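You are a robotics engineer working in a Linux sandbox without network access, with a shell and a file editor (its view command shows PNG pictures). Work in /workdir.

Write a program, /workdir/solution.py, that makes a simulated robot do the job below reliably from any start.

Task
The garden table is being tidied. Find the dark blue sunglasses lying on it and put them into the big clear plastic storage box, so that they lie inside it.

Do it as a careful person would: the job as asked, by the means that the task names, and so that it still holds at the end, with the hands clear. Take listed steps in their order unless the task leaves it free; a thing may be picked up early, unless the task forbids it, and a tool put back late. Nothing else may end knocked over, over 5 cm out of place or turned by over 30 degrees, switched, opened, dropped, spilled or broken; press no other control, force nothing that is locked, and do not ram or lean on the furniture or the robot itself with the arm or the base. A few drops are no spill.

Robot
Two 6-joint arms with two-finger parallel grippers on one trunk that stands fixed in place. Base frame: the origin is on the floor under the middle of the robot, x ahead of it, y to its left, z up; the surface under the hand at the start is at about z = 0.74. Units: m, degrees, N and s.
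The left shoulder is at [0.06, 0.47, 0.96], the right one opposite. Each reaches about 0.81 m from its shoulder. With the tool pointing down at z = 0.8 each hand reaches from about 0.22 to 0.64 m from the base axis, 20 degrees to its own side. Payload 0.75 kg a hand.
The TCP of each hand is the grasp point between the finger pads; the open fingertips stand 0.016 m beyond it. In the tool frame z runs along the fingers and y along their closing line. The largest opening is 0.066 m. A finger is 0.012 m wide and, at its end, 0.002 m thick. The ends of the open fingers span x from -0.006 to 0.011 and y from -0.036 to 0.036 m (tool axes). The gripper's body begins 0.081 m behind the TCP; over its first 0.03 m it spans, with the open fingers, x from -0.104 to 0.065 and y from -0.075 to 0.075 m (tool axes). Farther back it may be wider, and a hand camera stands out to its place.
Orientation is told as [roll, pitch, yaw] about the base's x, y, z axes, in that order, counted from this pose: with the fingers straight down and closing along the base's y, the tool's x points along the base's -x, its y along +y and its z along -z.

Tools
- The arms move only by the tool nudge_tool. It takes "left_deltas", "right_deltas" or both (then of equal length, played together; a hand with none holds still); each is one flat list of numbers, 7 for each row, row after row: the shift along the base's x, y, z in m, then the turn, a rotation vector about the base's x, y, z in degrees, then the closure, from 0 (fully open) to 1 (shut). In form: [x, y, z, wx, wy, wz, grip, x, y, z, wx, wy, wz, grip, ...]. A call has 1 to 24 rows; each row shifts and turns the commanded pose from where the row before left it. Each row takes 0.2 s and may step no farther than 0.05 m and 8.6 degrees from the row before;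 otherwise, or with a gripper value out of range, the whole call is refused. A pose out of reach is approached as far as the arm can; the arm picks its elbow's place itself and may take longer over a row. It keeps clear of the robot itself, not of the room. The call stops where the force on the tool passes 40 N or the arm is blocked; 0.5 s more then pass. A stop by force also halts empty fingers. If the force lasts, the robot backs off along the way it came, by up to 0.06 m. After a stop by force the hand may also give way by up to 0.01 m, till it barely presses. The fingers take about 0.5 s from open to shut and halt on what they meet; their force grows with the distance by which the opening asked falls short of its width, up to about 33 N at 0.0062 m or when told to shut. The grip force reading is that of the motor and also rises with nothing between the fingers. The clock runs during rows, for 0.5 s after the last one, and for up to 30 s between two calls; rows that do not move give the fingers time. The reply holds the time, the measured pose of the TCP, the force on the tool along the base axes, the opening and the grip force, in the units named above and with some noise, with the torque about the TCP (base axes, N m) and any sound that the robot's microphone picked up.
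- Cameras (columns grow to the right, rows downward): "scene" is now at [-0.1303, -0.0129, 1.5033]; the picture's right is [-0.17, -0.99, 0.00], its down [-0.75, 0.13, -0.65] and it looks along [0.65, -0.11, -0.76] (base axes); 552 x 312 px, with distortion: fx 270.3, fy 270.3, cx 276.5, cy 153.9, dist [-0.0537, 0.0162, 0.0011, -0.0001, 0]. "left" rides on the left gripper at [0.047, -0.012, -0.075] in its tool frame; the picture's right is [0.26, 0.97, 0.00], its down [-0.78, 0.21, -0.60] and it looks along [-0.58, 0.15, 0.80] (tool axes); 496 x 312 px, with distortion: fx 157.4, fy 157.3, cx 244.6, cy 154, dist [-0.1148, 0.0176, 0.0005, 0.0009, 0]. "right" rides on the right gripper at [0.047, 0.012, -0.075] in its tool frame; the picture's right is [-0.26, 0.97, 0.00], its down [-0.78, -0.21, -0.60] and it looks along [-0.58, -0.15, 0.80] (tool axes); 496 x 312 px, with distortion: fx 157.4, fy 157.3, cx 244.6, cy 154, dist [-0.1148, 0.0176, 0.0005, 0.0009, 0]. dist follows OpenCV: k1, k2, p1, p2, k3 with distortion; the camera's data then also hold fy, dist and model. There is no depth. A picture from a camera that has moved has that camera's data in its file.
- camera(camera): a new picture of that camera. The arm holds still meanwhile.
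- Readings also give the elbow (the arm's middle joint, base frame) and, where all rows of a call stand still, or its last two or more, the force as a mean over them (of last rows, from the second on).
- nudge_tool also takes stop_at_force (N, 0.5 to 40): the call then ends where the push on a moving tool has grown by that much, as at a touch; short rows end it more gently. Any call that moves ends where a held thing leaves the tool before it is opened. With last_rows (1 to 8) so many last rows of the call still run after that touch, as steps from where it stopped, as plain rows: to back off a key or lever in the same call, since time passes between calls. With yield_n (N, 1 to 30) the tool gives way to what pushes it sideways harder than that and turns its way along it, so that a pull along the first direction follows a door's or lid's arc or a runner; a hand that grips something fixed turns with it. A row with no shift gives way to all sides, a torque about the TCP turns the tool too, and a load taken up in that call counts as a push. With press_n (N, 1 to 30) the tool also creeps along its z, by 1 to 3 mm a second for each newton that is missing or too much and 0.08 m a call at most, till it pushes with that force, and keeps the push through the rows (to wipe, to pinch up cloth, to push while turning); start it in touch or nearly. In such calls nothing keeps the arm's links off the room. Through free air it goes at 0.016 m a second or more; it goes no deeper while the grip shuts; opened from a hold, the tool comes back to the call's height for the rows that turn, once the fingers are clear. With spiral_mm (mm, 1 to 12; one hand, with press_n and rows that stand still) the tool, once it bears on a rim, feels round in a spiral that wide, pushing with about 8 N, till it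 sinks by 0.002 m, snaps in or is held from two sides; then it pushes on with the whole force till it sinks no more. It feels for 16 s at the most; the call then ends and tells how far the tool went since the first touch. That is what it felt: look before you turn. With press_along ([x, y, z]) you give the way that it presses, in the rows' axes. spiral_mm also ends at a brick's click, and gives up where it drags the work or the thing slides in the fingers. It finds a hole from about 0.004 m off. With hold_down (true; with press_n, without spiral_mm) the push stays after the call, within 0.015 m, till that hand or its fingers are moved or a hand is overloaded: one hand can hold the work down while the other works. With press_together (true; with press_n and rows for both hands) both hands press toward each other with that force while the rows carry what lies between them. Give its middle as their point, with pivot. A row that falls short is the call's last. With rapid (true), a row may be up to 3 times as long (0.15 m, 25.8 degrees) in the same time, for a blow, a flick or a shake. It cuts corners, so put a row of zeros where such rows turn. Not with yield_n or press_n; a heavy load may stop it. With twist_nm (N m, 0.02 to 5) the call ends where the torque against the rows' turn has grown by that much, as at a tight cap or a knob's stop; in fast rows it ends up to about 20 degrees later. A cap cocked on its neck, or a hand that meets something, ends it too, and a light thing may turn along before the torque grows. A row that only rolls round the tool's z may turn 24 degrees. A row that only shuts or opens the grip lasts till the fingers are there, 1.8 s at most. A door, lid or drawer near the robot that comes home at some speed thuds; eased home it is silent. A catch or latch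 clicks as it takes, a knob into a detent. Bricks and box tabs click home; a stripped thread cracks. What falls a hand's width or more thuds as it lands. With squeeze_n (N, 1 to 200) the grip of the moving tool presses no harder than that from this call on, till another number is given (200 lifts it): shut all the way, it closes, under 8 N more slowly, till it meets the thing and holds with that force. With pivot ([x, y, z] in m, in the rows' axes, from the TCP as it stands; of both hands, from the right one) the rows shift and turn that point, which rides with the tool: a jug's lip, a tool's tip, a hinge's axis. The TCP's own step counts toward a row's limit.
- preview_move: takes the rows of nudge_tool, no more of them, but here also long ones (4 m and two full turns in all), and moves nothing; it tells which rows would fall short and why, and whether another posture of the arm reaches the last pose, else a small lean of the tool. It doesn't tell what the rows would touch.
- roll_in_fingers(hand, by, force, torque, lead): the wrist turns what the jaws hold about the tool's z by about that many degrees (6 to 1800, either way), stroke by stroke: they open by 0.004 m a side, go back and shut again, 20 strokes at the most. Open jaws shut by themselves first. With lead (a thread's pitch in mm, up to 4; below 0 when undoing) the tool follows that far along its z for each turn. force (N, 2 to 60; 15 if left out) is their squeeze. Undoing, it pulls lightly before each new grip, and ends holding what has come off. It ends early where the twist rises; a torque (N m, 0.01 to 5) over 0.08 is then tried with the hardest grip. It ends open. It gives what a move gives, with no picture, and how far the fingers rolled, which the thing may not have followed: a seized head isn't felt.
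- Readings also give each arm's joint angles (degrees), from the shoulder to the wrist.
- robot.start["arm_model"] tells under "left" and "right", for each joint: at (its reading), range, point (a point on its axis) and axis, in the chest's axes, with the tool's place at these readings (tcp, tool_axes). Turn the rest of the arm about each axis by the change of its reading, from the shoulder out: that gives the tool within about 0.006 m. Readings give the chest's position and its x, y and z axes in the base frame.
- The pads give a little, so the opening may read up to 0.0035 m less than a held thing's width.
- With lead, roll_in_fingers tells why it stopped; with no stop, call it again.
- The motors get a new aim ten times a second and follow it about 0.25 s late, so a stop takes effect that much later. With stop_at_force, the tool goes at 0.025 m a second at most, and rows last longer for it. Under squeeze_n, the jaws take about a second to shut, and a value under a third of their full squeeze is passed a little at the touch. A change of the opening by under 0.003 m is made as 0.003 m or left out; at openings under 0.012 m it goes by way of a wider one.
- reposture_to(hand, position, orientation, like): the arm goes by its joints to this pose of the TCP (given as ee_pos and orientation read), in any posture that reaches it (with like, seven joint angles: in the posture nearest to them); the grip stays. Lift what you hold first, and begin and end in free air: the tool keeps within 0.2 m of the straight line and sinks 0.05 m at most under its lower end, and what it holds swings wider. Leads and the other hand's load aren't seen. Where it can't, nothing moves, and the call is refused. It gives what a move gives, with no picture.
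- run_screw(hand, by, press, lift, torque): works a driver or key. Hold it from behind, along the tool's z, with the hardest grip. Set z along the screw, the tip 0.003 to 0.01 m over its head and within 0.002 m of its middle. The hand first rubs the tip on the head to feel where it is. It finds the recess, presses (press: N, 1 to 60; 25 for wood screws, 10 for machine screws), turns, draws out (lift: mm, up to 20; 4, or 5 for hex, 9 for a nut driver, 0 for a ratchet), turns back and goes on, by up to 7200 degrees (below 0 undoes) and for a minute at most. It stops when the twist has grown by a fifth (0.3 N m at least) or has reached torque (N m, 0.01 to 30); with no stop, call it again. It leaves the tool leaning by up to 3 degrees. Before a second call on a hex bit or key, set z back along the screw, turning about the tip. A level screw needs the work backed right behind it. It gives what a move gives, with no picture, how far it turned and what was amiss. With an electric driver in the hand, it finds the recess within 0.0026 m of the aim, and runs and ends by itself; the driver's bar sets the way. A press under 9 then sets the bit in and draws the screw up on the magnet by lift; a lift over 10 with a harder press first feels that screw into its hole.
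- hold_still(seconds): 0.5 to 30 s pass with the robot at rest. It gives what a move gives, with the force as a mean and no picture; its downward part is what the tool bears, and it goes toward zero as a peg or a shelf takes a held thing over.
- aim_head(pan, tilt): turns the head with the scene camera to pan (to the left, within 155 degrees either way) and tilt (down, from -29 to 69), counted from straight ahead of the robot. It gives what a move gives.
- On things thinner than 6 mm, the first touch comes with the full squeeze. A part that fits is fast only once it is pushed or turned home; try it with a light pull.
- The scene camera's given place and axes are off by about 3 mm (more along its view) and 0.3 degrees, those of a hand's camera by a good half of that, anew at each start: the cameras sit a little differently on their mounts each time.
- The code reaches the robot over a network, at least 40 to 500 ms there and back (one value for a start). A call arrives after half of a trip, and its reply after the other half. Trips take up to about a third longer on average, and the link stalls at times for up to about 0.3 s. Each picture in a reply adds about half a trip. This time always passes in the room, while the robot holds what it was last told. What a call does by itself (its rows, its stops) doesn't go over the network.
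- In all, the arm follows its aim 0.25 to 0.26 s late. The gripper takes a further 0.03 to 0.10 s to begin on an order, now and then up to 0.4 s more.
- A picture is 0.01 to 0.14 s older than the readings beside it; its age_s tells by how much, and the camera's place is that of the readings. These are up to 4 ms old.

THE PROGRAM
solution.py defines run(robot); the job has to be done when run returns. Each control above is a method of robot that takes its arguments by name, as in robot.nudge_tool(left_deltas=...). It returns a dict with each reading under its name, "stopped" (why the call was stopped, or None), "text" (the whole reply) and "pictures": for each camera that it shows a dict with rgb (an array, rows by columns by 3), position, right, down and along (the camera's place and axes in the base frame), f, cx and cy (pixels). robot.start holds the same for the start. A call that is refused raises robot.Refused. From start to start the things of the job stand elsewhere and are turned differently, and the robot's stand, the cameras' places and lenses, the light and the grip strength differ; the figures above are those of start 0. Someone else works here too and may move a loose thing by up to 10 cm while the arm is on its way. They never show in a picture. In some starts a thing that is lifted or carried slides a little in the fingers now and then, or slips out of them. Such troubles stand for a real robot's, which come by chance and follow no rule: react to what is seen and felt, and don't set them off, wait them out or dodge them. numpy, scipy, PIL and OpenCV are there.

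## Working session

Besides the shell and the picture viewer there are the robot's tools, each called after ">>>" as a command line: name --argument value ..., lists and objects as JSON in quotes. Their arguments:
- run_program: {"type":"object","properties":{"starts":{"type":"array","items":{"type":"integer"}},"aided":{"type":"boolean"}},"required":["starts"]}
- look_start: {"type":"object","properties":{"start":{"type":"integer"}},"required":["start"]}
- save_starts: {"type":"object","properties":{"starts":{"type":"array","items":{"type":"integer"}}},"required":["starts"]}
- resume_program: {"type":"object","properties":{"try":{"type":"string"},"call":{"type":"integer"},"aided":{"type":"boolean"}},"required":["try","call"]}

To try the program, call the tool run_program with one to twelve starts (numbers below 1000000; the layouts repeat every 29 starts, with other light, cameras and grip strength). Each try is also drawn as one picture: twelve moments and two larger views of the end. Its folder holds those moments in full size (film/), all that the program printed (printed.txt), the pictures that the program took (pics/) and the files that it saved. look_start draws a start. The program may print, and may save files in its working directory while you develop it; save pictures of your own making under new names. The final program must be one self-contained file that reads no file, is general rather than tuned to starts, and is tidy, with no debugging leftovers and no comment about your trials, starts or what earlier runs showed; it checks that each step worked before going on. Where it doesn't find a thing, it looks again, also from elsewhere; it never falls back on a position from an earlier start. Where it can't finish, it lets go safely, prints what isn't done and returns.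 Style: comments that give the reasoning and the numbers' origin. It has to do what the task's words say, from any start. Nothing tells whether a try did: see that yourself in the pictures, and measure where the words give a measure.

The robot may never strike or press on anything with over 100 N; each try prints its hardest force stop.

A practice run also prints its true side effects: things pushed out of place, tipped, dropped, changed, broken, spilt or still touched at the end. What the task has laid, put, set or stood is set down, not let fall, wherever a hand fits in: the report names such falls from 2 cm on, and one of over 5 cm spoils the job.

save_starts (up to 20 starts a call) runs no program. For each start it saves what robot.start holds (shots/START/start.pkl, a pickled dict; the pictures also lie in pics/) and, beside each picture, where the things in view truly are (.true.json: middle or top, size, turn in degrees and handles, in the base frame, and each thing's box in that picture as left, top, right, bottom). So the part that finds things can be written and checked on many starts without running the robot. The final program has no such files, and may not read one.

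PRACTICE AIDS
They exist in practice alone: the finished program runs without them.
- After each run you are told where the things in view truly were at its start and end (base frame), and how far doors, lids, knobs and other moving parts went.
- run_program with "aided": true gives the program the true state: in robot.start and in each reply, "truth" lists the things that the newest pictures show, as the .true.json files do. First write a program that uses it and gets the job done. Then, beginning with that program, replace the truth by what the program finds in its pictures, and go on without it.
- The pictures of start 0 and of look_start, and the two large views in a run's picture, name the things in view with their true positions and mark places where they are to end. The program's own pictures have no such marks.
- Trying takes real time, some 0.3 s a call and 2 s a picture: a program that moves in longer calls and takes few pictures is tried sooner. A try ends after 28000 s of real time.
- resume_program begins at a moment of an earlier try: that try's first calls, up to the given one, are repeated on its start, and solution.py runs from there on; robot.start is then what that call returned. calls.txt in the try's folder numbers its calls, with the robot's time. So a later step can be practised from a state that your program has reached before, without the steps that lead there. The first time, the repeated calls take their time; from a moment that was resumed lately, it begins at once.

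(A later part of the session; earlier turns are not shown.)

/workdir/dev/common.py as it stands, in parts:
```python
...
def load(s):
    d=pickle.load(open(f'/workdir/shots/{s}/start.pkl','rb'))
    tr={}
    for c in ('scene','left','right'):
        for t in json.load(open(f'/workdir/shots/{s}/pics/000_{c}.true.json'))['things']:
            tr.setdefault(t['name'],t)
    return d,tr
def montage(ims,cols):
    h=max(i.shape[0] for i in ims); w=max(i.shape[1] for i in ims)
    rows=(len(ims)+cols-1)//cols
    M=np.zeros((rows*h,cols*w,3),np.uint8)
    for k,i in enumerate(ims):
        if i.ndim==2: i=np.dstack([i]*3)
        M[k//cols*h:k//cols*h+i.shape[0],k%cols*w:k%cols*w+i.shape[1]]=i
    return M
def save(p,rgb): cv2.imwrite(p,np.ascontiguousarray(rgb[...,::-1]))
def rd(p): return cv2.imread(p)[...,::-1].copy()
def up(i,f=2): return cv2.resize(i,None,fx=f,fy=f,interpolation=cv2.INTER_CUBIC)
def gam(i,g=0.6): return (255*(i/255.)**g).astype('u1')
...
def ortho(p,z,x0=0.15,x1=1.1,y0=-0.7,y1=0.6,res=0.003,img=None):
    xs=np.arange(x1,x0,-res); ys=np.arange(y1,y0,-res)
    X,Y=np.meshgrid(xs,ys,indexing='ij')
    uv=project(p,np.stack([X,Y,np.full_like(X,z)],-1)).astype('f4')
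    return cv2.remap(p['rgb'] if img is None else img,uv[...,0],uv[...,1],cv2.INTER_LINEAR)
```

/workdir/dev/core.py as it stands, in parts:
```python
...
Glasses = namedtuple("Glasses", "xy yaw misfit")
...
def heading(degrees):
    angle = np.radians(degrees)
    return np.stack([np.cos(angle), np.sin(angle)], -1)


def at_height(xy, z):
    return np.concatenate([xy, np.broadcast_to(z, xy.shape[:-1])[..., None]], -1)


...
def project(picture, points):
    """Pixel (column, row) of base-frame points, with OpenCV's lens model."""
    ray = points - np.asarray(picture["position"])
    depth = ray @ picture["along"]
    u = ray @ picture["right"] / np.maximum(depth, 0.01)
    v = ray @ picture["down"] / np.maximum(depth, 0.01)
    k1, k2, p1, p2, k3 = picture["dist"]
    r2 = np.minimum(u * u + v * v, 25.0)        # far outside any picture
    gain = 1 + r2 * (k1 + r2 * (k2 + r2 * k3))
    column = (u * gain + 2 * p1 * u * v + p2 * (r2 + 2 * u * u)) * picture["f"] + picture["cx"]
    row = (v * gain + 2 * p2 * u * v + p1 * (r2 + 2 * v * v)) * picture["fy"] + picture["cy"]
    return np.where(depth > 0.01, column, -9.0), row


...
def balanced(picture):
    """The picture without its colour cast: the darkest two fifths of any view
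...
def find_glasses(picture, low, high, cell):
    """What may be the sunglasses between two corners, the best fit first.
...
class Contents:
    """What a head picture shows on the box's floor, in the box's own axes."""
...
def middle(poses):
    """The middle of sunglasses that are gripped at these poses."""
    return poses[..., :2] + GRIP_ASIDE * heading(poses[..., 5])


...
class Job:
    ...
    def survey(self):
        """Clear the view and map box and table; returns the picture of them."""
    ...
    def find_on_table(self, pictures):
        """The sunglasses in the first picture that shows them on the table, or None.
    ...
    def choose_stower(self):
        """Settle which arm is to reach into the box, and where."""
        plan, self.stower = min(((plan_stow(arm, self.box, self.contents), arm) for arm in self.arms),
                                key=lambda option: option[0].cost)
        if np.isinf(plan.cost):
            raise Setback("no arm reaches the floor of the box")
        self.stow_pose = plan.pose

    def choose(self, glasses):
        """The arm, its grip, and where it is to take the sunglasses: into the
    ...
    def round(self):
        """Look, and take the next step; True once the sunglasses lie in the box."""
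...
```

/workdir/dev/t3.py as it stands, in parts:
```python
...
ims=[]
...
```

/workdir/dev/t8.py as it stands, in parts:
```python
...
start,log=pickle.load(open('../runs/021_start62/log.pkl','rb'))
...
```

View /workdir/runs/026_start104/film.png

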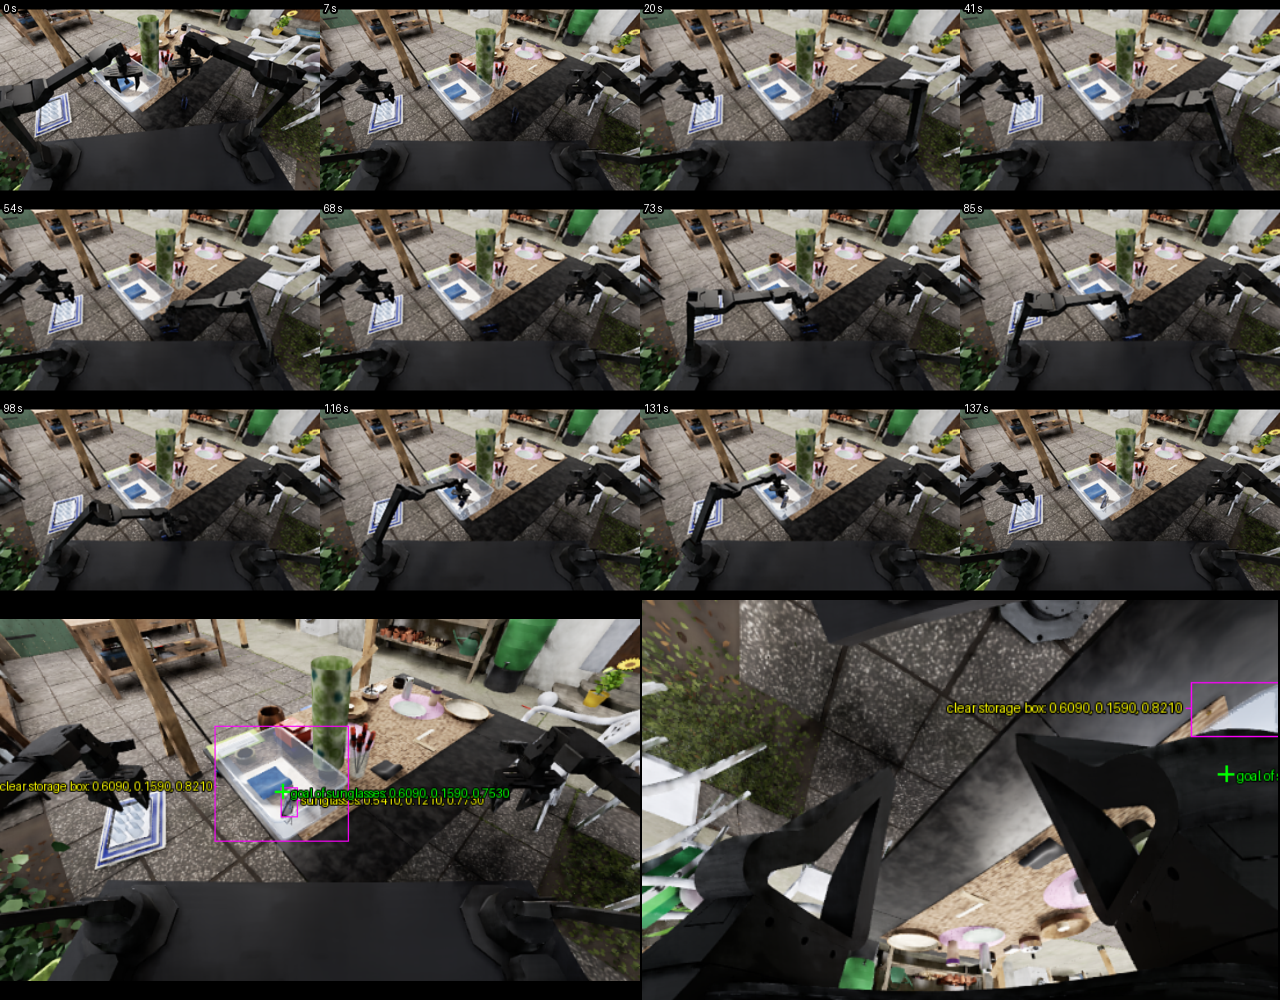

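```bash
cd /workdir/dev && cat t1.py; cat t8.py; python - <<'EOF'
import pickle,glob,numpy as np
n=0
for d in sorted(glob.glob('../runs/0*')):
    if int(d[8:11])<10: continue
    try: start,log=pickle.load(open(d+'/log.pkl','rb'))
    except Exception: continue
    if len(log[0])!=3 or not isinstance(log[0][1],dict): continue
    n+=1
    prev=None; grips=0; shut=False
    for i,(name,kw,r) in enumerate(log,1):
        if name=='nudge_tool':
            h='left' if 'left_deltas' in kw else 'right'
            w=r[h+'_width']; 
            if w<0.02 and w>0.001 and not shut: grips+=1
            shut=w<0.02
        g=[t for t in r.get('truth',[]) if t['name']=='sunglasses']
        if not g: continue
        g=g[0]
        if prev and name=='nudge_tool' and w>0.06 and prev['centre'][2]<0.768 and g['centre'][2]<0.768 and np.linalg.norm(np.subtract(g['centre'],prev['centre']))>0.025:
            print(d[8:],i,'grips',grips,prev['centre'][:2],'->',g['centre'][:2],'tilt',g['tilt'],'handz',r[h+'_ee_pos'][2])
        prev=g
print(n)
EOF
```

```text
from common import *
import core as K, time, types, io, contextlib, sys, glob
from multiprocessing import Pool
def setup(run):
    start,log=pickle.load(open(f'../runs/{run}/log.pkl','rb'))
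    p=[r for n,kw,r in log if n=='camera'][0]['pictures']['scene']
    job=K.Job(types.SimpleNamespace(start=start)); job.park=lambda **k:None; job.head_picture=lambda v:p
    job.survey(); job.contents=K.Contents(p,job.box); job.choose_stower()
    return job,p
def one(run):
    job,p=setup(run); box=job.box; L=job.stower; st=job.stow_pose
    txt=f"{run} stow own {box.own(K.middle(st)).round(3)} {st[3:].round()} gap {L.gap(st,box):.3f} reach {L.reach(st):.3f} aloft reach {L.reach(K.aloft(st)):.3f}"
    im=gam(ortho(p,.74,x0=.1,x1=.95,y0=-.7,y1=.4,res=.002)); px=lambda q:(int((.4-q[1])/.002),int((.95-q[0])/.002))
    bad=0;n=0
    for xy in job.table.places(0.04)+np.array([0.02,0.035])@job.table.axes:
        if job.table.room(xy)<-0.03 or xy[1]<-0.6 or xy[0]<0.17 or not (job.table.crowd(xy)>-0.08 or xy[0]<0.26): continue
        for yaw in (0,45,90,135):
            g=K.Glasses(xy,yaw,0,0,0)
            try:
                with contextlib.redirect_stdout(io.StringIO()): arm,grip,relay=job.choose(g)
                col=(0,255,0) if relay is not None and arm.side=='right' else (0,255,255) if relay is None else (255,255,0)
            except K.Setback: col=(255,0,0); bad+=1
            n+=1
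            cv2.line(im,px(xy-0.015*K.heading(yaw)),px(xy+0.015*K.heading(yaw)),col,1)
    for s in range(20):
        d,tr=load(s)
        if abs(tr['clear storage box']['centre'][0]-box.xy[0])<0.015: cv2.circle(im,px(tr['sunglasses']['centre']),4,(255,0,255),-1)
    print(txt,bad,n); return im
if __name__=='__main__':
    with Pool(2) as P: ims=P.map(one,['021_start62','021_start69'])
    save('../view/a.png',up(montage(ims,2),1.6))
from common import *
import core as K, glob
rows=[]
for d in sorted(glob.glob('../runs/0*_start*')):
    try: start,log=pickle.load(open(d+'/log.pkl','rb'))
    except Exception: continue
    prev=None; off=None
    for i,(n,kw,r) in enumerate(log,1):
        T={t['name']:t for t in r.get('truth',[])}
        if 'clear storage box' in T and off is None: off=T['clear storage box']['centre'][0]-.609
        if 'sunglasses' in T:
            g=T['sunglasses']; c=np.array(g['centre'])
            if prev is not None and np.linalg.norm(c-prev)>0.03 and abs(c[2]-.76)<.002 and abs(prev[2]-.76)<.002 and r.get('left_width',.066)>.06 and r.get('right_width',.066)>.06 and i-pi<=2:
                rows.append((d[8:],i,off,prev[:2],c[:2],g['yaw']))
            prev=c; pi=i
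start,log=pickle.load(open('../runs/021_start62/log.pkl','rb'))
p=[r for n,kw,r in log if n=='camera'][0]['pictures']['scene']
im=gam(ortho(p,.74,x0=.1,x1=.95,y0=-.7,y1=.4,res=.001)); px=lambda q:(int((.4-q[1])/.001),int((.95-q[0])/.001))
for d,i,off,a,b,yaw in rows:
    print(d,i,round(off,3),a,b,yaw,round(np.linalg.norm(a-b),3))
    cv2.arrowedLine(im,px(a-off),px(b-off),(255,255,0),1); cv2.line(im,px(b-off-.068*K.heading(yaw)),px(b-off+.068*K.heading(yaw)),(255,0,255),2)
save('../view/a.png',im)
012_start30 8 grips 0 [0.425, -0.126] -> [0.49, -0.198] tilt 1 handz 0.8257
012_start42 37 grips 1 [0.293, -0.069] -> [0.261, -0.15] tilt 1 handz 0.8263
012_start43 10 grips 0 [0.439, -0.157] -> [0.421, -0.121] tilt 1 handz 0.7973
017_start46 36 grips 1 [0.291, -0.057] -> [0.323, -0.122] tilt 1 handz 0.8211
017_start48 36 grips 1 [0.342, -0.06] -> [0.253, -0.043] tilt 0 handz 0.8235
017_start64 9 grips 0 [0.532, -0.187] -> [0.506, -0.248] tilt 1 handz 0.8207
017_start65 9 grips 0 [0.566, -0.287] -> [0.508, -0.285] tilt 1 handz 0.8272
021_start68 8 grips 0 [0.436, -0.288] -> [0.513, -0.329] tilt 1 handz 0.8277
021_start73 8 grips 0 [0.537, -0.362] -> [0.505, -0.42] tilt 1 handz 0.8271
024_start89 8 grips 0 [0.463, -0.214] -> [0.482, -0.27] tilt 1 handz 0.8282
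024_start90 8 grips 0 [0.509, -0.425] -> [0.526, -0.372] tilt 1 handz 0.828
024_start92 8 grips 0 [0.467, -0.198] -> [0.397, -0.133] tilt 1 handz 0.8223
025_start101 8 grips 0 [0.461, -0.201] -> [0.479, -0.297] tilt 1 handz 0.8283
025_start102 8 grips 0 [0.537, -0.362] -> [0.578, -0.312] tilt 1 handz 0.8246
025_start93 15 grips 0 [0.532, -0.187] -> [0.438, -0.179] tilt 1 handz 0.8225
025_start99 19 grips 0 [0.519, -0.348] -> [0.498, -0.26] tilt 6 handz 0.8288
026_start103 8 grips 0 [0.45, -0.205] -> [0.407, -0.169] tilt 1 handz 0.8275
026_start104 38 grips 1 [0.294, -0.069] -> [0.239, -0.085] tilt 90 handz 0.8227
026_start105 8 grips 0 [0.439, -0.217] -> [0.474, -0.266] tilt 1 handz 0.8275
026_start120 8 grips 0 [0.433, -0.35] -> [0.391, -0.297] tilt 1 handz 0.8248
58
```

```bash
cd /workdir/dev && cat > t15.py <<'EOF'
from common import *
import core as K, types, sys
from multiprocessing import Pool
def setup(run):
    start,log=pickle.load(open(f'../runs/{run}/log.pkl','rb'))
    p=[r for n,kw,r in log if n=='camera'][0]['pictures']['scene']
    job=K.Job(types.SimpleNamespace(start=start)); job.park=lambda **k:None; job.head_picture=lambda v:p
    job.survey(); job.contents=K.Contents(p,job.box); job.choose_stower()
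    g=job.find_on_table([p])
    return job,p,g
def one(run):
    job,p,g=setup(run)
    arm,grip,relay=job.choose(g)
    c=K.middle(relay); yaw=relay[5]
    im=gam(ortho(p,.74,x0=.1,x1=.6,y0=-.35,y1=.2,res=.001)); px=lambda q:(int((.2-q[1])/.001),int((.6-q[0])/.001))
    cv2.line(im,px(c-0.068*K.heading(yaw)),px(c+0.068*K.heading(yaw)),(255,0,255),3)
    n=bad=0
    for r in (0.05,0.075,0.1):
        for a in range(0,360,20):
            xy=c+r*K.heading(a)
            own=(xy+np.array([[-1],[1]])*0.068*K.heading(yaw))@job.table.axes.T
            on=(own[:,1].min()>job.table.low[1]) and (own[:,1].max()<job.table.high[1])
            try:
                arm,grip,rl=job.choose(K.Glasses(xy,yaw,0))
                col=(0,255,0) if rl is not None and arm.side=='right' else (0,255,255) if rl is None else (255,255,0)
            except K.Setback: col=(255,0,0); bad+=on
            n+=on
            cv2.circle(im,px(xy),6,col,-1 if on else 1)
    print(run,c.round(3),round(yaw),'infeasible',bad,'of',n,flush=True); return im
if __name__=='__main__':
    with Pool(2) as P: ims=P.map(one,sys.argv[1:])
    save('../view/a.png',montage(ims,3))
EOF
time python t15.py 026_start104 026_start105 026_start106 026_start103 026_start117 026_start119
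```

```text
026_start104 [ 0.316 -0.061] 100 infeasible 0 of 46
026_start105 [ 0.319 -0.065] 100 infeasible 0 of 46
026_start103 [ 0.319 -0.041] 90 infeasible 0 of 47
026_start106 [ 0.302 -0.068] 90 infeasible 3 of 44
026_start117 [ 0.37  -0.061] 110 infeasible 0 of 51
026_start119 [ 0.331 -0.096] -80 infeasible 0 of 50
real	0m54.835s
user	1m31.946s
sys	0m2.633s
```

View /workdir/view/a.png

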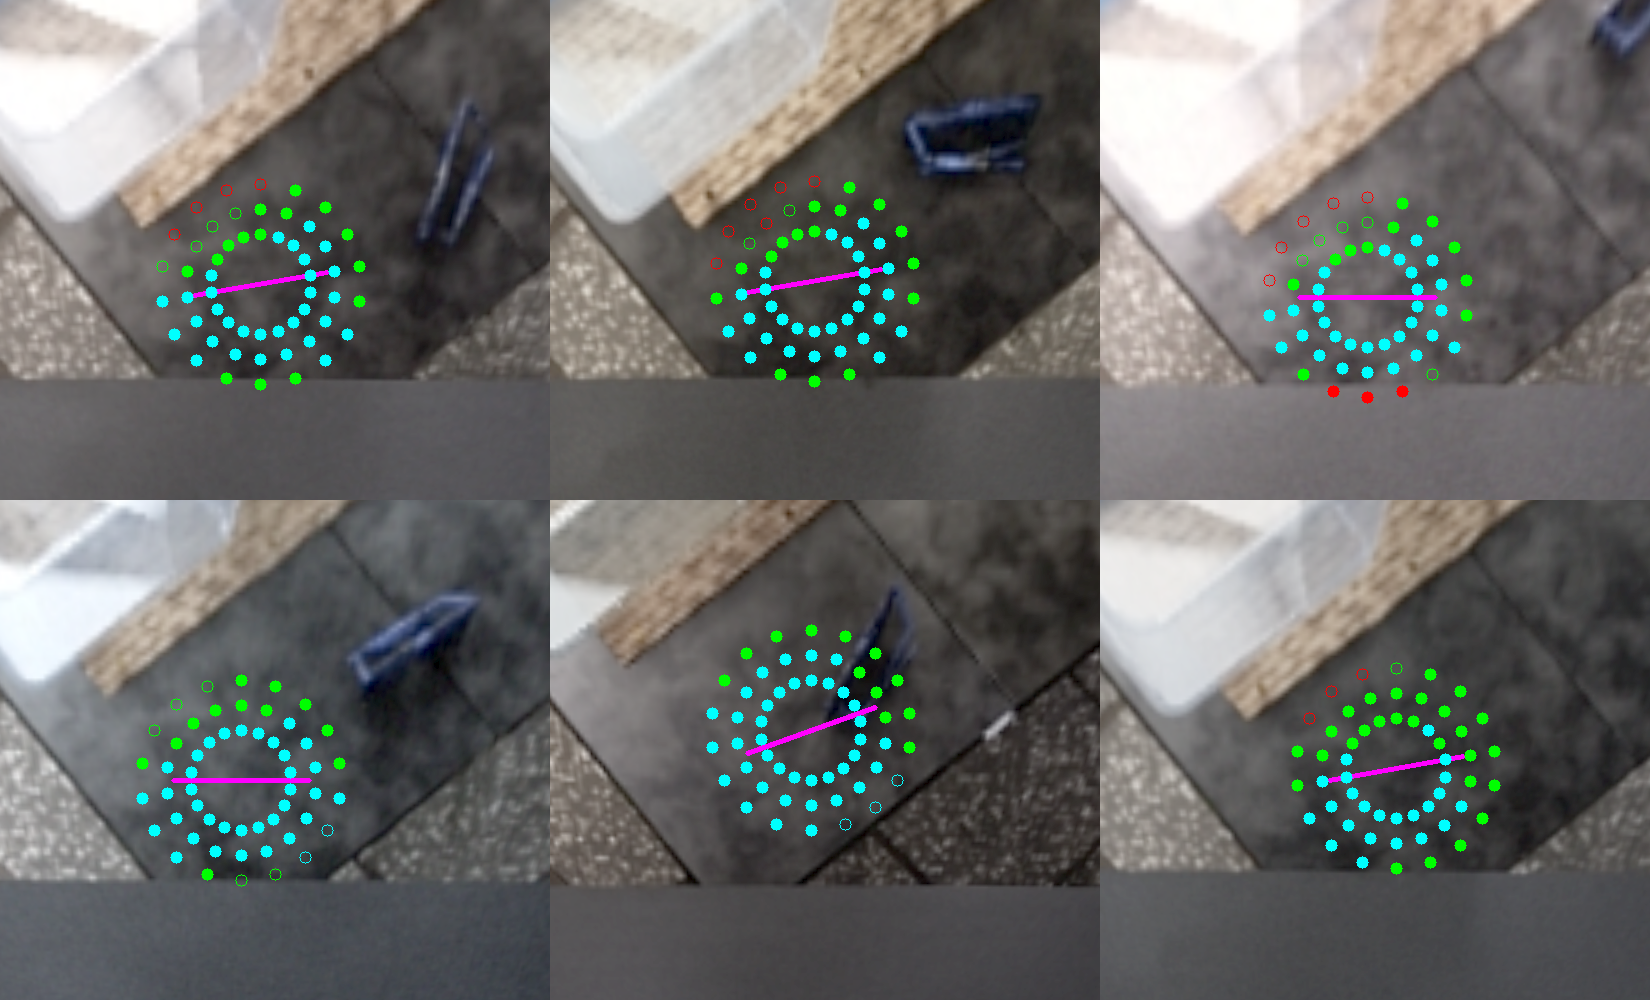

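```bash
cd /workdir && cp dev/core.py solution.py && python -c "import solution" && grep -n -i "truth\|open(\|pickle\|trial\|start [0-9]\|debug\|runs" solution.py; python - <<'EOF'
import ast
src=open('/workdir/solution.py').read(); t=ast.parse(src)
import re
names=[n.name for n in ast.walk(t) if isinstance(n,(ast.FunctionDef,ast.ClassDef))]+[x.id for n in t.body if isinstance(n,ast.Assign) for g in n.targets for x in ast.walk(g) if isinstance(x,ast.Name)]
print('unused:',[n for n in set(names) if len(re.findall(r'\b'+n+r'\b',src))<2 and not n.startswith('__')])
print(max(len(l) for l in src.splitlines()), len(src.splitlines()))
EOF
```

```text
685:        The search runs from the trunk to beyond the arms' reach."""
unused: []
113 872
```

>>> run_program --starts '[125,126,127,20,21,22,23,24,25,26,27,28]' --aided false

```text
start 125: the program ran to its end; ended at 110 s after 63 calls; force stops 0; side effects: none; picture: runs/027_start125/film.png
truly, at the start (base frame, m): sunglasses middle [0.343, -0.256, 0.76], turned 79.0 degrees; clear storage box middle [0.609, 0.159, 0.821], turned 129.0 degrees; screwdriver middle [0.704, -0.158, 0.867], turned 135.0 degrees; screwdriver middle [0.714, -0.187, 0.867], turned 138.0 degrees; rechargeable table lamp middle [0.721, -0.038, 0.983], turned 135.0 degrees
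truly, at the end (base frame, m): sunglasses middle [0.533, 0.092, 0.77], turned 142.0 degrees; clear storage box middle [0.609, 0.159, 0.821], turned 129.0 degrees
The sunglasses lie in the box.

start 126: the program ran to its end; ended at 104 s after 63 calls; force stops 0; side effects: none; picture: runs/027_start126/film.png
truly, at the start (base frame, m): sunglasses middle [0.436, -0.288, 0.76], turned 57.0 degrees; clear storage box middle [0.644, 0.194, 0.821], turned 129.0 degrees
truly, at the end (base frame, m): sunglasses middle [0.563, 0.122, 0.77], turned 148.0 degrees; clear storage box middle [0.644, 0.194, 0.821], turned 129.0 degrees
The sunglasses lie in the box.

start 127: the program ran to its end; ended at 62 s after 34 calls; force stops 0; side effects: none; picture: runs/027_start127/film.png
truly, at the start (base frame, m): sunglasses middle [0.407, -0.096, 0.76], turned -30.0 degrees; clear storage box middle [0.644, 0.194, 0.821], turned 129.0 degrees
truly, at the end (base frame, m): sunglasses middle [0.601, 0.132, 0.77], turned -39.0 degrees; clear storage box middle [0.644, 0.194, 0.821], turned 129.0 degrees
The sunglasses lie in the box.

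start 20: the program ran to its end; ended at 124 s after 69 calls; force stops 0; side effects: none; picture: runs/027_start20/film.png
truly, at the start (base frame, m): sunglasses middle [0.466, -0.336, 0.76], turned -143.0 degrees; clear storage box middle [0.609, 0.159, 0.821], turned 129.0 degrees; screwdriver middle [0.704, -0.158, 0.867], turned 135.0 degrees; screwdriver middle [0.714, -0.187, 0.867], turned 138.0 degrees; rechargeable table lamp middle [0.721, -0.038, 0.983], turned 135.0 degrees; screwdriver middle [0.736, -0.145, 0.867], turned 137.0 degrees; screwdriver middle [0.745, -0.175, 0.867], turned 134.0 degrees
truly, at the end (base frame, m): sunglasses middle [0.547, 0.113, 0.773], turned -29.0 degrees; clear storage box middle [0.609, 0.159, 0.821], turned 129.0 degrees
truly, parts that move: table lamp switch turns from 0 (shut) to 52 (open) degrees: -0 at the start, -0 to -0 on the way, -0 at the end
The sunglasses lie in the box.

start 21: the program ran to its end; ended at 115 s after 63 calls; force stops 0; side effects: none; picture: runs/027_start21/film.png
truly, at the start (base frame, m): sunglasses middle [0.393, -0.271, 0.76], turned 47.0 degrees; clear storage box middle [0.609, 0.159, 0.821], turned 129.0 degrees; screwdriver middle [0.704, -0.158, 0.867], turned 135.0 degrees; screwdriver middle [0.714, -0.187, 0.867], turned 138.0 degrees; rechargeable table lamp middle [0.721, -0.038, 0.983], turned 135.0 degrees
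truly, at the end (base frame, m): sunglasses middle [0.517, 0.106, 0.77], turned 143.0 degrees; clear storage box middle [0.609, 0.159, 0.821], turned 129.0 degrees
The sunglasses lie in the box.

start 22: the program ran to its end; ended at 117 s after 70 calls; force stops 0; side effects: none; picture: runs/027_start22/film.png
truly, at the start (base frame, m): sunglasses middle [0.379, -0.185, 0.76], turned 22.0 degrees; clear storage box middle [0.644, 0.194, 0.821], turned 129.0 degrees
truly, at the end (base frame, m): sunglasses middle [0.56, 0.128, 0.77], turned 146.0 degrees; clear storage box middle [0.644, 0.194, 0.821], turned 129.0 degrees
The sunglasses lie in the box.

start 23: the program ran to its end; ended at 131 s after 71 calls; force stops 0; side effects: none; picture: runs/027_start23/film.png
truly, at the start (base frame, m): sunglasses middle [0.498, -0.319, 0.76], turned -39.0 degrees; clear storage box middle [0.609, 0.159, 0.821], turned 129.0 degrees; screwdriver middle [0.704, -0.158, 0.867], turned 135.0 degrees; screwdriver middle [0.714, -0.187, 0.867], turned 138.0 degrees; rechargeable table lamp middle [0.721, -0.038, 0.983], turned 135.0 degrees
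truly, at the end (base frame, m): sunglasses middle [0.57, 0.132, 0.77], turned -39.0 degrees; clear storage box middle [0.609, 0.159, 0.821], turned 129.0 degrees
The sunglasses lie in the box.

start 24: the program ran to its end; ended at 142 s after 75 calls; force stops 0; side effects: none; picture: runs/027_start24/film.png
truly, at the start (base frame, m): sunglasses middle [0.583, -0.339, 0.76], turned -53.0 degrees; clear storage box middle [0.609, 0.159, 0.821], turned 129.0 degrees; screwdriver middle [0.704, -0.158, 0.867], turned 135.0 degrees; screwdriver middle [0.714, -0.187, 0.867], turned 138.0 degrees; rechargeable table lamp middle [0.721, -0.038, 0.983], turned 135.0 degrees; screwdriver middle [0.736, -0.145, 0.867], turned 137.0 degrees; screwdriver middle [0.745, -0.175, 0.867], turned 134.0 degrees
truly, at the end (base frame, m): sunglasses middle [0.522, 0.107, 0.77], turned 144.0 degrees; clear storage box middle [0.609, 0.159, 0.821], turned 129.0 degrees
The sunglasses lie in the box.

start 25: the program ran to its end; ended at 140 s after 82 calls; force stops 0; side effects: none; picture: runs/027_start25/film.png
truly, at the start (base frame, m): sunglasses middle [0.319, -0.151, 0.76], turned -104.0 degrees; clear storage box middle [0.609, 0.159, 0.821], turned 129.0 degrees; screwdriver middle [0.704, -0.158, 0.867], turned 135.0 degrees; screwdriver middle [0.714, -0.187, 0.867], turned 138.0 degrees; rechargeable table lamp middle [0.721, -0.038, 0.983], turned 135.0 degrees
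truly, at the end (base frame, m): sunglasses middle [0.567, 0.124, 0.77], turned -51.0 degrees; clear storage box middle [0.608, 0.159, 0.821], turned 129.0 degrees
Setback: the sunglasses keep changing place
The sunglasses lie in the box.

start 26: the program ran to its end; ended at 110 s after 63 calls; force stops 0; side effects: none; picture: runs/027_start26/film.png
truly, at the start (base frame, m): sunglasses middle [0.444, -0.212, 0.76], turned -119.0 degrees; clear storage box middle [0.644, 0.194, 0.821], turned 129.0 degrees
truly, at the end (base frame, m): sunglasses middle [0.592, 0.166, 0.77], turned -31.0 degrees; clear storage box middle [0.644, 0.194, 0.821], turned 129.0 degrees
The sunglasses lie in the box.

start 27: the program ran to its end; ended at 103 s after 63 calls; force stops 0; side effects: none; picture: runs/027_start27/film.png
truly, at the start (base frame, m): sunglasses middle [0.569, -0.288, 0.76], turned 164.0 degrees; clear storage box middle [0.609, 0.159, 0.821], turned 129.0 degrees; screwdriver middle [0.704, -0.158, 0.867], turned 135.0 degrees; screwdriver middle [0.714, -0.187, 0.867], turned 138.0 degrees; rechargeable table lamp middle [0.721, -0.038, 0.983], turned 135.0 degrees
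truly, at the end (base frame, m): sunglasses middle [0.564, 0.133, 0.77], turned -50.0 degrees; clear storage box middle [0.609, 0.159, 0.821], turned 129.0 degrees
The sunglasses lie in the box.

start 28: the program ran to its end; ended at 128 s after 64 calls; force stops 0; side effects: none; picture: runs/027_start28/film.png
truly, at the start (base frame, m): sunglasses middle [0.31, -0.126, 0.76], turned 166.0 degrees; clear storage box middle [0.644, 0.194, 0.821], turned 129.0 degrees
truly, at the end (base frame, m): sunglasses middle [0.58, 0.118, 0.77], turned 146.0 degrees; clear storage box middle [0.644, 0.194, 0.821], turned 129.0 degrees
The sunglasses lie in the box.
```

```bash
cd /workdir && ls runs/027_start25 runs/027_start25/film runs/027_start25/pics | head -70; cut -c1-150 runs/027_start25/calls.txt | head -40; python - <<'EOF'
import numpy as np
E={125:(.533,.092,142,.609,.159),126:(.563,.122,148,.644,.194),127:(.601,.132,-39,.644,.194),20:(.547,.113,-29,.609,.159),21:(.517,.106,143,.609,.159),22:(.56,.128,146,.644,.194),23:(.57,.132,-39,.609,.159),24:(.522,.107,144,.609,.159),25:(.567,.124,-51,.608,.159),26:(.592,.166,-31,.644,.194),27:(.564,.133,-50,.609,.159),28:(.58,.118,146,.644,.194)}
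h=lambda a:np.array([np.cos(np.radians(a)),np.sin(np.radians(a))])
A=np.array([h(39),h(129)])
for s,(x,y,yaw,bx,by) in E.items():
    c=np.array([[x,y]+a*.068*h(yaw)+b*.0235*h(yaw+90) for a in(-1,1) for b in(-1,1)])
    own=(c-[bx,by])@A.T
    print(s,'least distance to the foot of the walls, mm:',round(1000*(np.array([.205,.125])-abs(own)).min()))
EOF
```

```text
runs/027_start25:
calls.txt
film
film.png
pics
printed.txt
solution.py

runs/027_start25/film:
00_0s.png
01_6s.png
02_24s.png
03_36s.png
04_51s.png
05_63s.png
06_80s.png
07_90s.png
08_105s.png
09_114s.png
10_135s.png
11_140s.png

runs/027_start25/pics:
000_left.json
000_left.png
000_right.json
000_right.png
000_scene.json
000_scene.png
005_scene.json
005_scene.png
009_left.json
009_left.png
015_right.json
015_right.png
021_right.json
021_right.png
023_right.json
023_right.png
028_scene.json
028_scene.png
032_right.json
032_right.png
034_right.json
034_right.png
036_right.json
036_right.png
066_scene.json
066_scene.png
070_left.json
070_left.png
072_left.json
072_left.png
074_left.json
074_left.png
085_scene.json
085_scene.png
103_scene.json
103_scene.png
1 2.2 s nudge_tool
2 4.4 s nudge_tool
3 5.6 s aim_head
4 5.7 s camera
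5 11.1 s nudge_tool
6 12.5 s nudge_tool
7 12.6 s camera
8 15.1 s nudge_tool
9 18.5 s nudge_tool
10 22.1 s nudge_tool
11 23.5 s nudge_tool
12 23.5 s camera
13 25.6 s nudge_tool
14 27.2 s nudge_tool
15 28.6 s nudge_tool
16 28.7 s camera
17 30.4 s nudge_tool
18 30.4 s camera
19 32.0 s nudge_tool
20 33.6 s nudge_tool
21 36.1 s nudge_tool
22 36.2 s camera
23 41.1 s nudge_tool
24 42.7 s nudge_tool
25 42.8 s camera
26 44.5 s nudge_tool
27 44.6 s camera
28 45.9 s nudge_tool
29 46.0 s camera
30 47.3 s nudge_tool
31 50.7 s nudge_tool
32 51.7 s nudge_tool
33 54.0 s nudge_tool
34 55.9 s nudge_tool
35 58.2 s nudge_tool
36 59.2 s nudge_tool
37 62.8 s nudge_tool
38 66.4 s nudge_tool
39 70.0 s nudge_tool
40 73.6 s nudge_tool
125 least distance to the foot of the walls, mm: 49
126 least distance to the foot of the walls, mm: 48
127 least distance to the foot of the walls, mm: 32
20 least distance to the foot of the walls, mm: 50
21 least distance to the foot of the walls, mm: 37
22 least distance to the foot of the walls, mm: 52
23 least distance to the foot of the walls, mm: 50
24 least distance to the foot of the walls, mm: 39
25 least distance to the foot of the walls, mm: 56
26 least distance to the foot of the walls, mm: 42
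27 least distance to the foot of the walls, mm: 48
28 least distance to the foot of the walls, mm: 34
```

View /workdir/runs/027_start25/film.png

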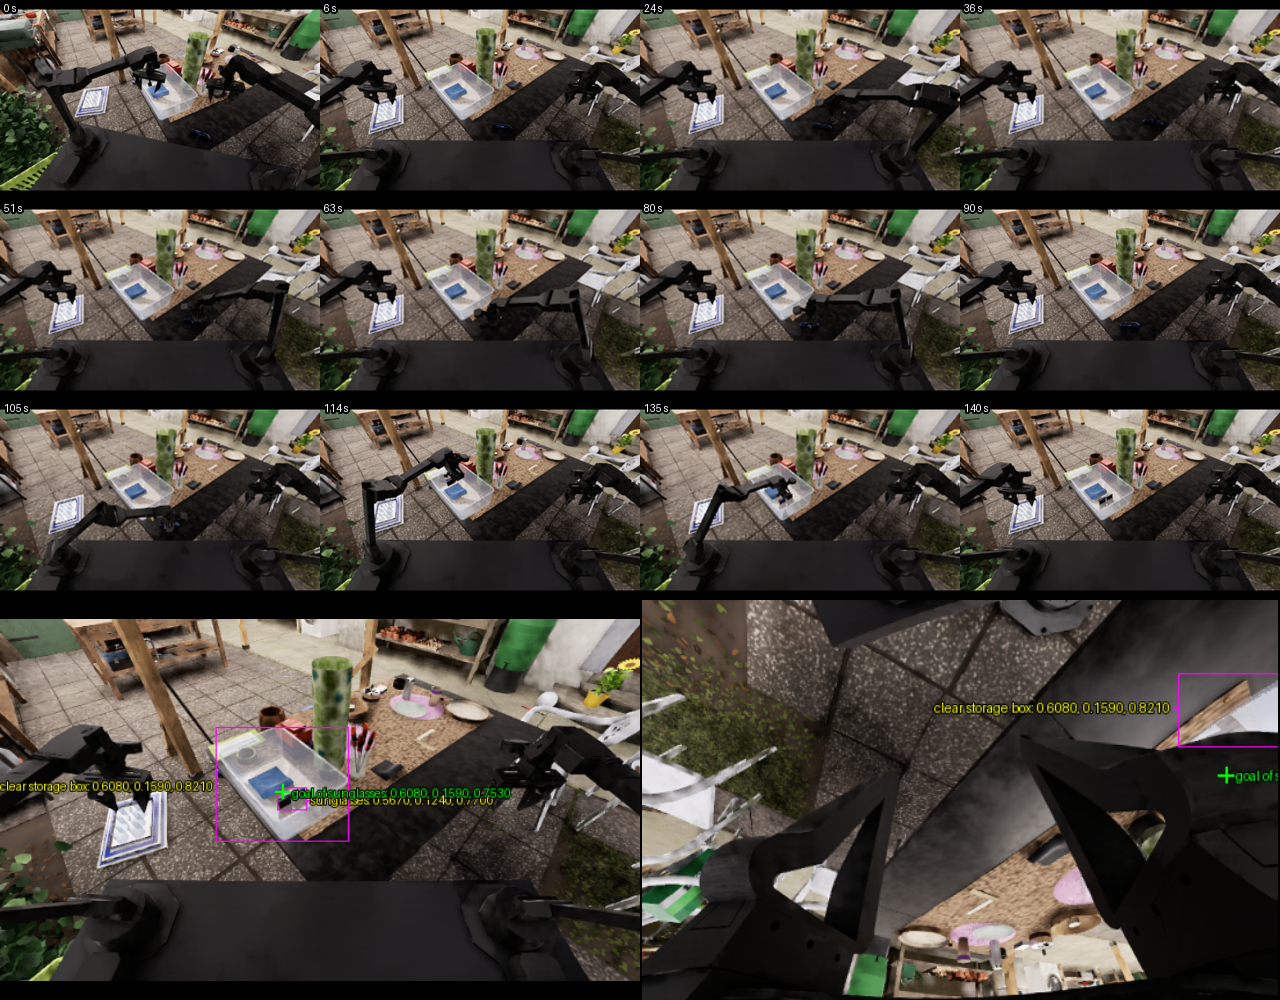

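```bash
cd /workdir/dev && cat > v4.py <<'EOF'
from common import *
import core as K, sys
def pic(run,name):
    j=json.load(open(f'../runs/{run}/pics/{name}.json'))
    p={k:(np.array(v) if isinstance(v,list) else v) for k,v in j.items()}
    p['rgb']=rd(f'../runs/{run}/pics/{name}.png')
    if 'f' not in p: p['f']=p['fx']
    return p
if __name__=='__main__':
    run=sys.argv[1]; ims=[]
    for name in sys.argv[2:]:
        p=pic(run,name)
        c=np.array([0.35,-0.15])
        fs=K.find_glasses(p,c-0.3,c+0.3,0.0015 if 'scene' not in name else 0.003)
        print(name,np.round(p['position'],3),[(f.xy.round(3).tolist(),round(f.yaw),round(float(f.misfit),1)) for f in fs])
        im=gam(p['rgb']).copy()
        for f in fs:
            uv=project(p,K.at_height(f.xy+np.array([[-1],[1]])*0.068*K.heading(f.yaw),0.772)).round().astype(int)
            cv2.line(im,tuple(map(int,uv[0])),tuple(map(int,uv[1])),(255,255,0),1)
        cv2.putText(im,name,(5,20),0,0.6,(255,255,0),2); ims.append(im)
        rgb=K.balanced(p); other=rgb[...,:2].max(2); b=(rgb[...,2]-other)/(other+15)
        ims.append(cv2.applyColorMap(np.clip(b/.5*255,0,255).astype('u1'),cv2.COLORMAP_JET)[...,::-1])
    save('../view/a.png',montage(ims,4))
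EOF
cat ../runs/027_start25/pics/009_left.json; python v4.py 027_start25 005_scene 009_left 015_right 021_right 023_right 028_scene
```

```text
{"position": [0.2826, -0.025, 0.9232], "right": [0.9813, 0.1856, 0.0509], "down": [0.0574, -0.5351, 0.8428], "along": [0.1837, -0.8241, -0.5358], "f": 157.4, "cx": 244.6, "cy": 154.0, "fy": 157.3, "dist": [-0.1148, 0.0176, 0.0005, 0.0009, 0], "model": "radial", "age_s": 0.083}005_scene [-0.127  0.     1.506] [([0.31, -0.147], 81, 0.6), ([0.313, -0.146], 86, 0.7), ([0.313, -0.144], 86, 1.4), ([0.313, -0.14], 82, 2.3)]
009_left [ 0.283 -0.025  0.923] [([0.586, -0.076], 162, 1.7), ([0.297, -0.18], 77, 3.1), ([0.296, -0.182], 76, 3.8), ([0.295, -0.183], 76, 4.1), ([0.295, -0.184], 76, 4.5)]
015_right [ 0.271 -0.236  0.952] [([0.312, -0.147], 73, 0.3), ([0.313, -0.147], 74, 0.4), ([0.313, -0.146], 74, 0.5), ([0.304, -0.166], 70, 4.1)]
021_right [ 0.285 -0.202  0.953] [([0.312, -0.147], 73, 0.3), ([0.313, -0.146], 73, 0.4), ([0.313, -0.146], 76, 0.4), ([0.309, -0.157], 73, 2.1)]
023_right [ 0.282 -0.201  0.903] [([0.323, -0.18], 74, 0.4), ([0.323, -0.18], 74, 0.5), ([0.322, -0.182], 73, 0.7), ([0.322, -0.185], 74, 1.3)]
028_scene [-0.127  0.     1.506] [([0.342, -0.222], 82, 0.5), ([0.342, -0.222], 81, 0.7), ([0.341, -0.223], 81, 1.1), ([0.34, -0.223], 79, 1.5)]
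```

View /workdir/view/a.png

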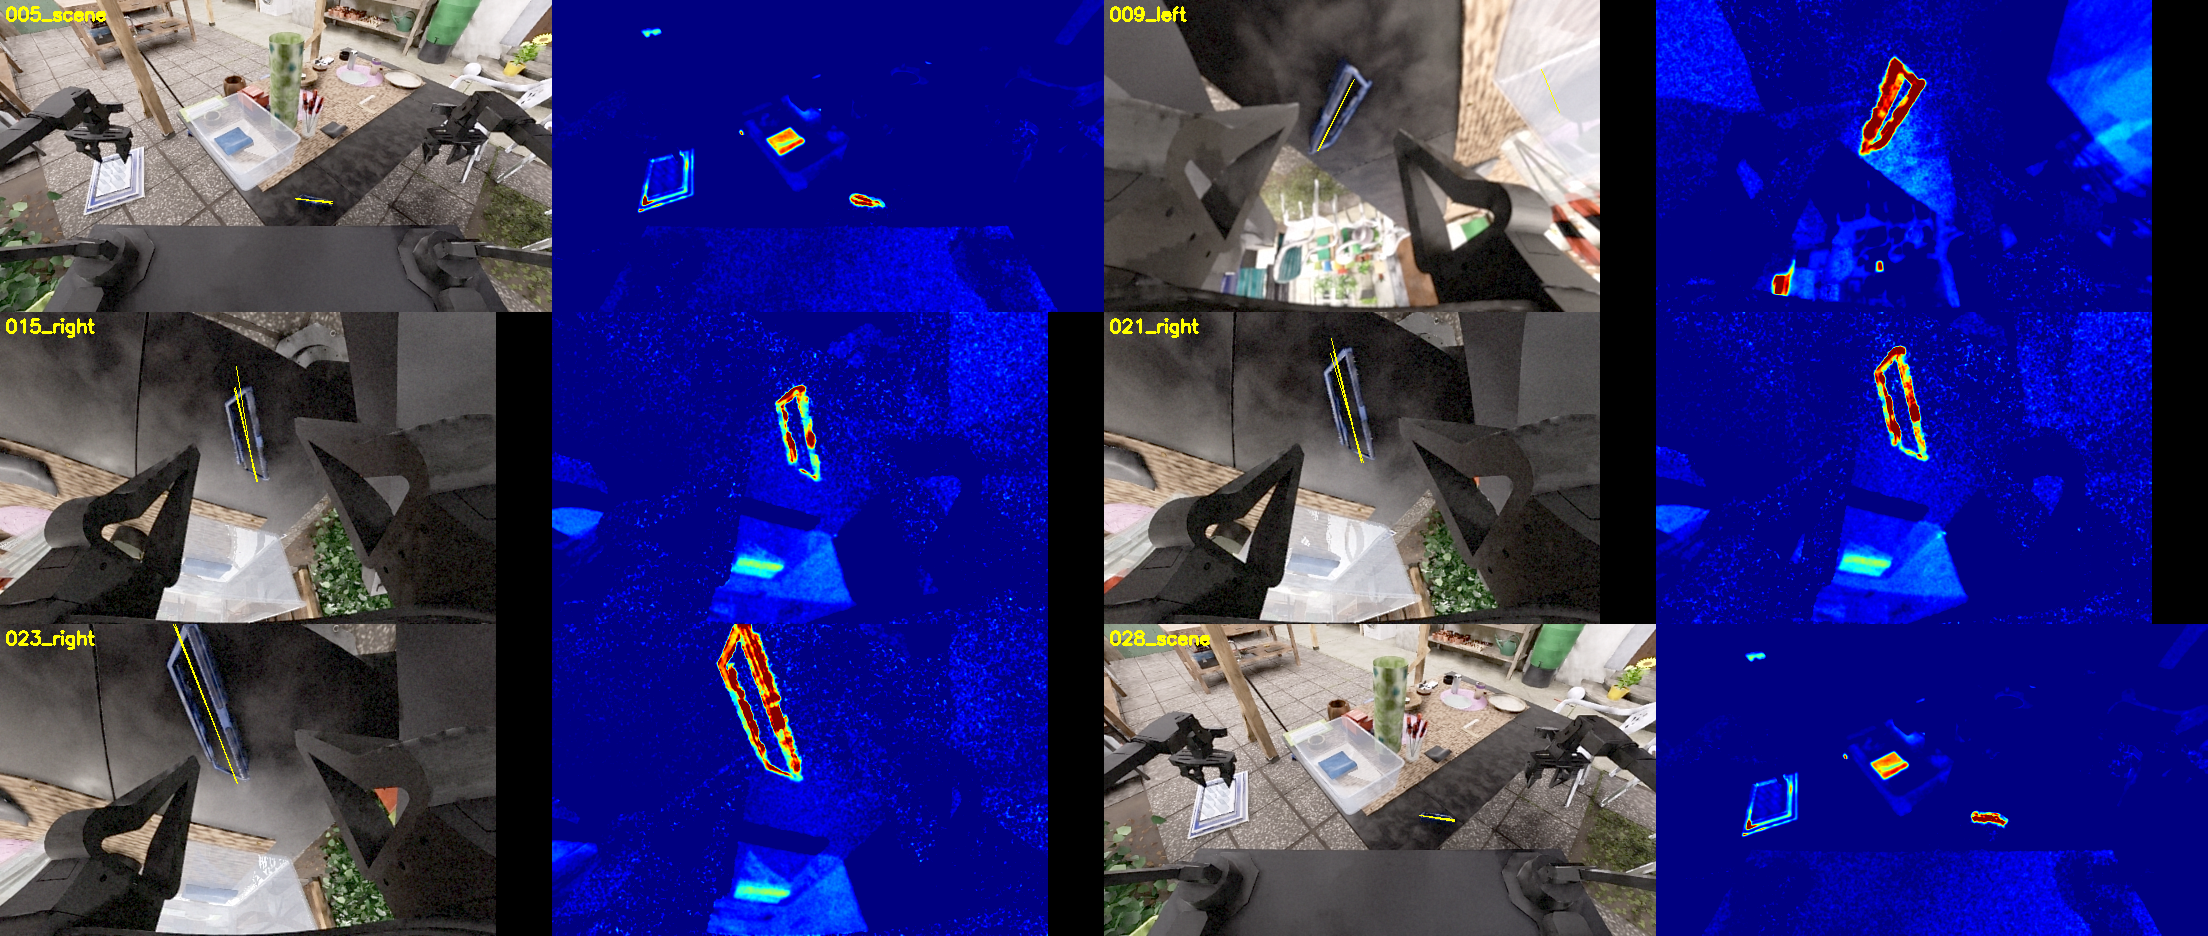

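```bash
cd /workdir/dev && python - <<'EOF'
from common import *
import glob
ims=[]
for s in (125,126,127,20,21,22,23,24,25,26,27,28):
    f=sorted(glob.glob(f'../runs/027_start{s}/pics/*_scene.png'))[-1]
    im=up(gam(rd(f),0.75)[60:220,150:350],2.4).copy(); cv2.putText(im,str(s),(5,25),0,0.9,(255,255,0),2); ims.append(im)
save('../view/a.png',montage(ims,4))
EOF
cat ../runs/027_start*/printed.txt | sort | uniq -c
```

```text
      1 Setback: the sunglasses keep changing place
     12 The sunglasses lie in the box.
```

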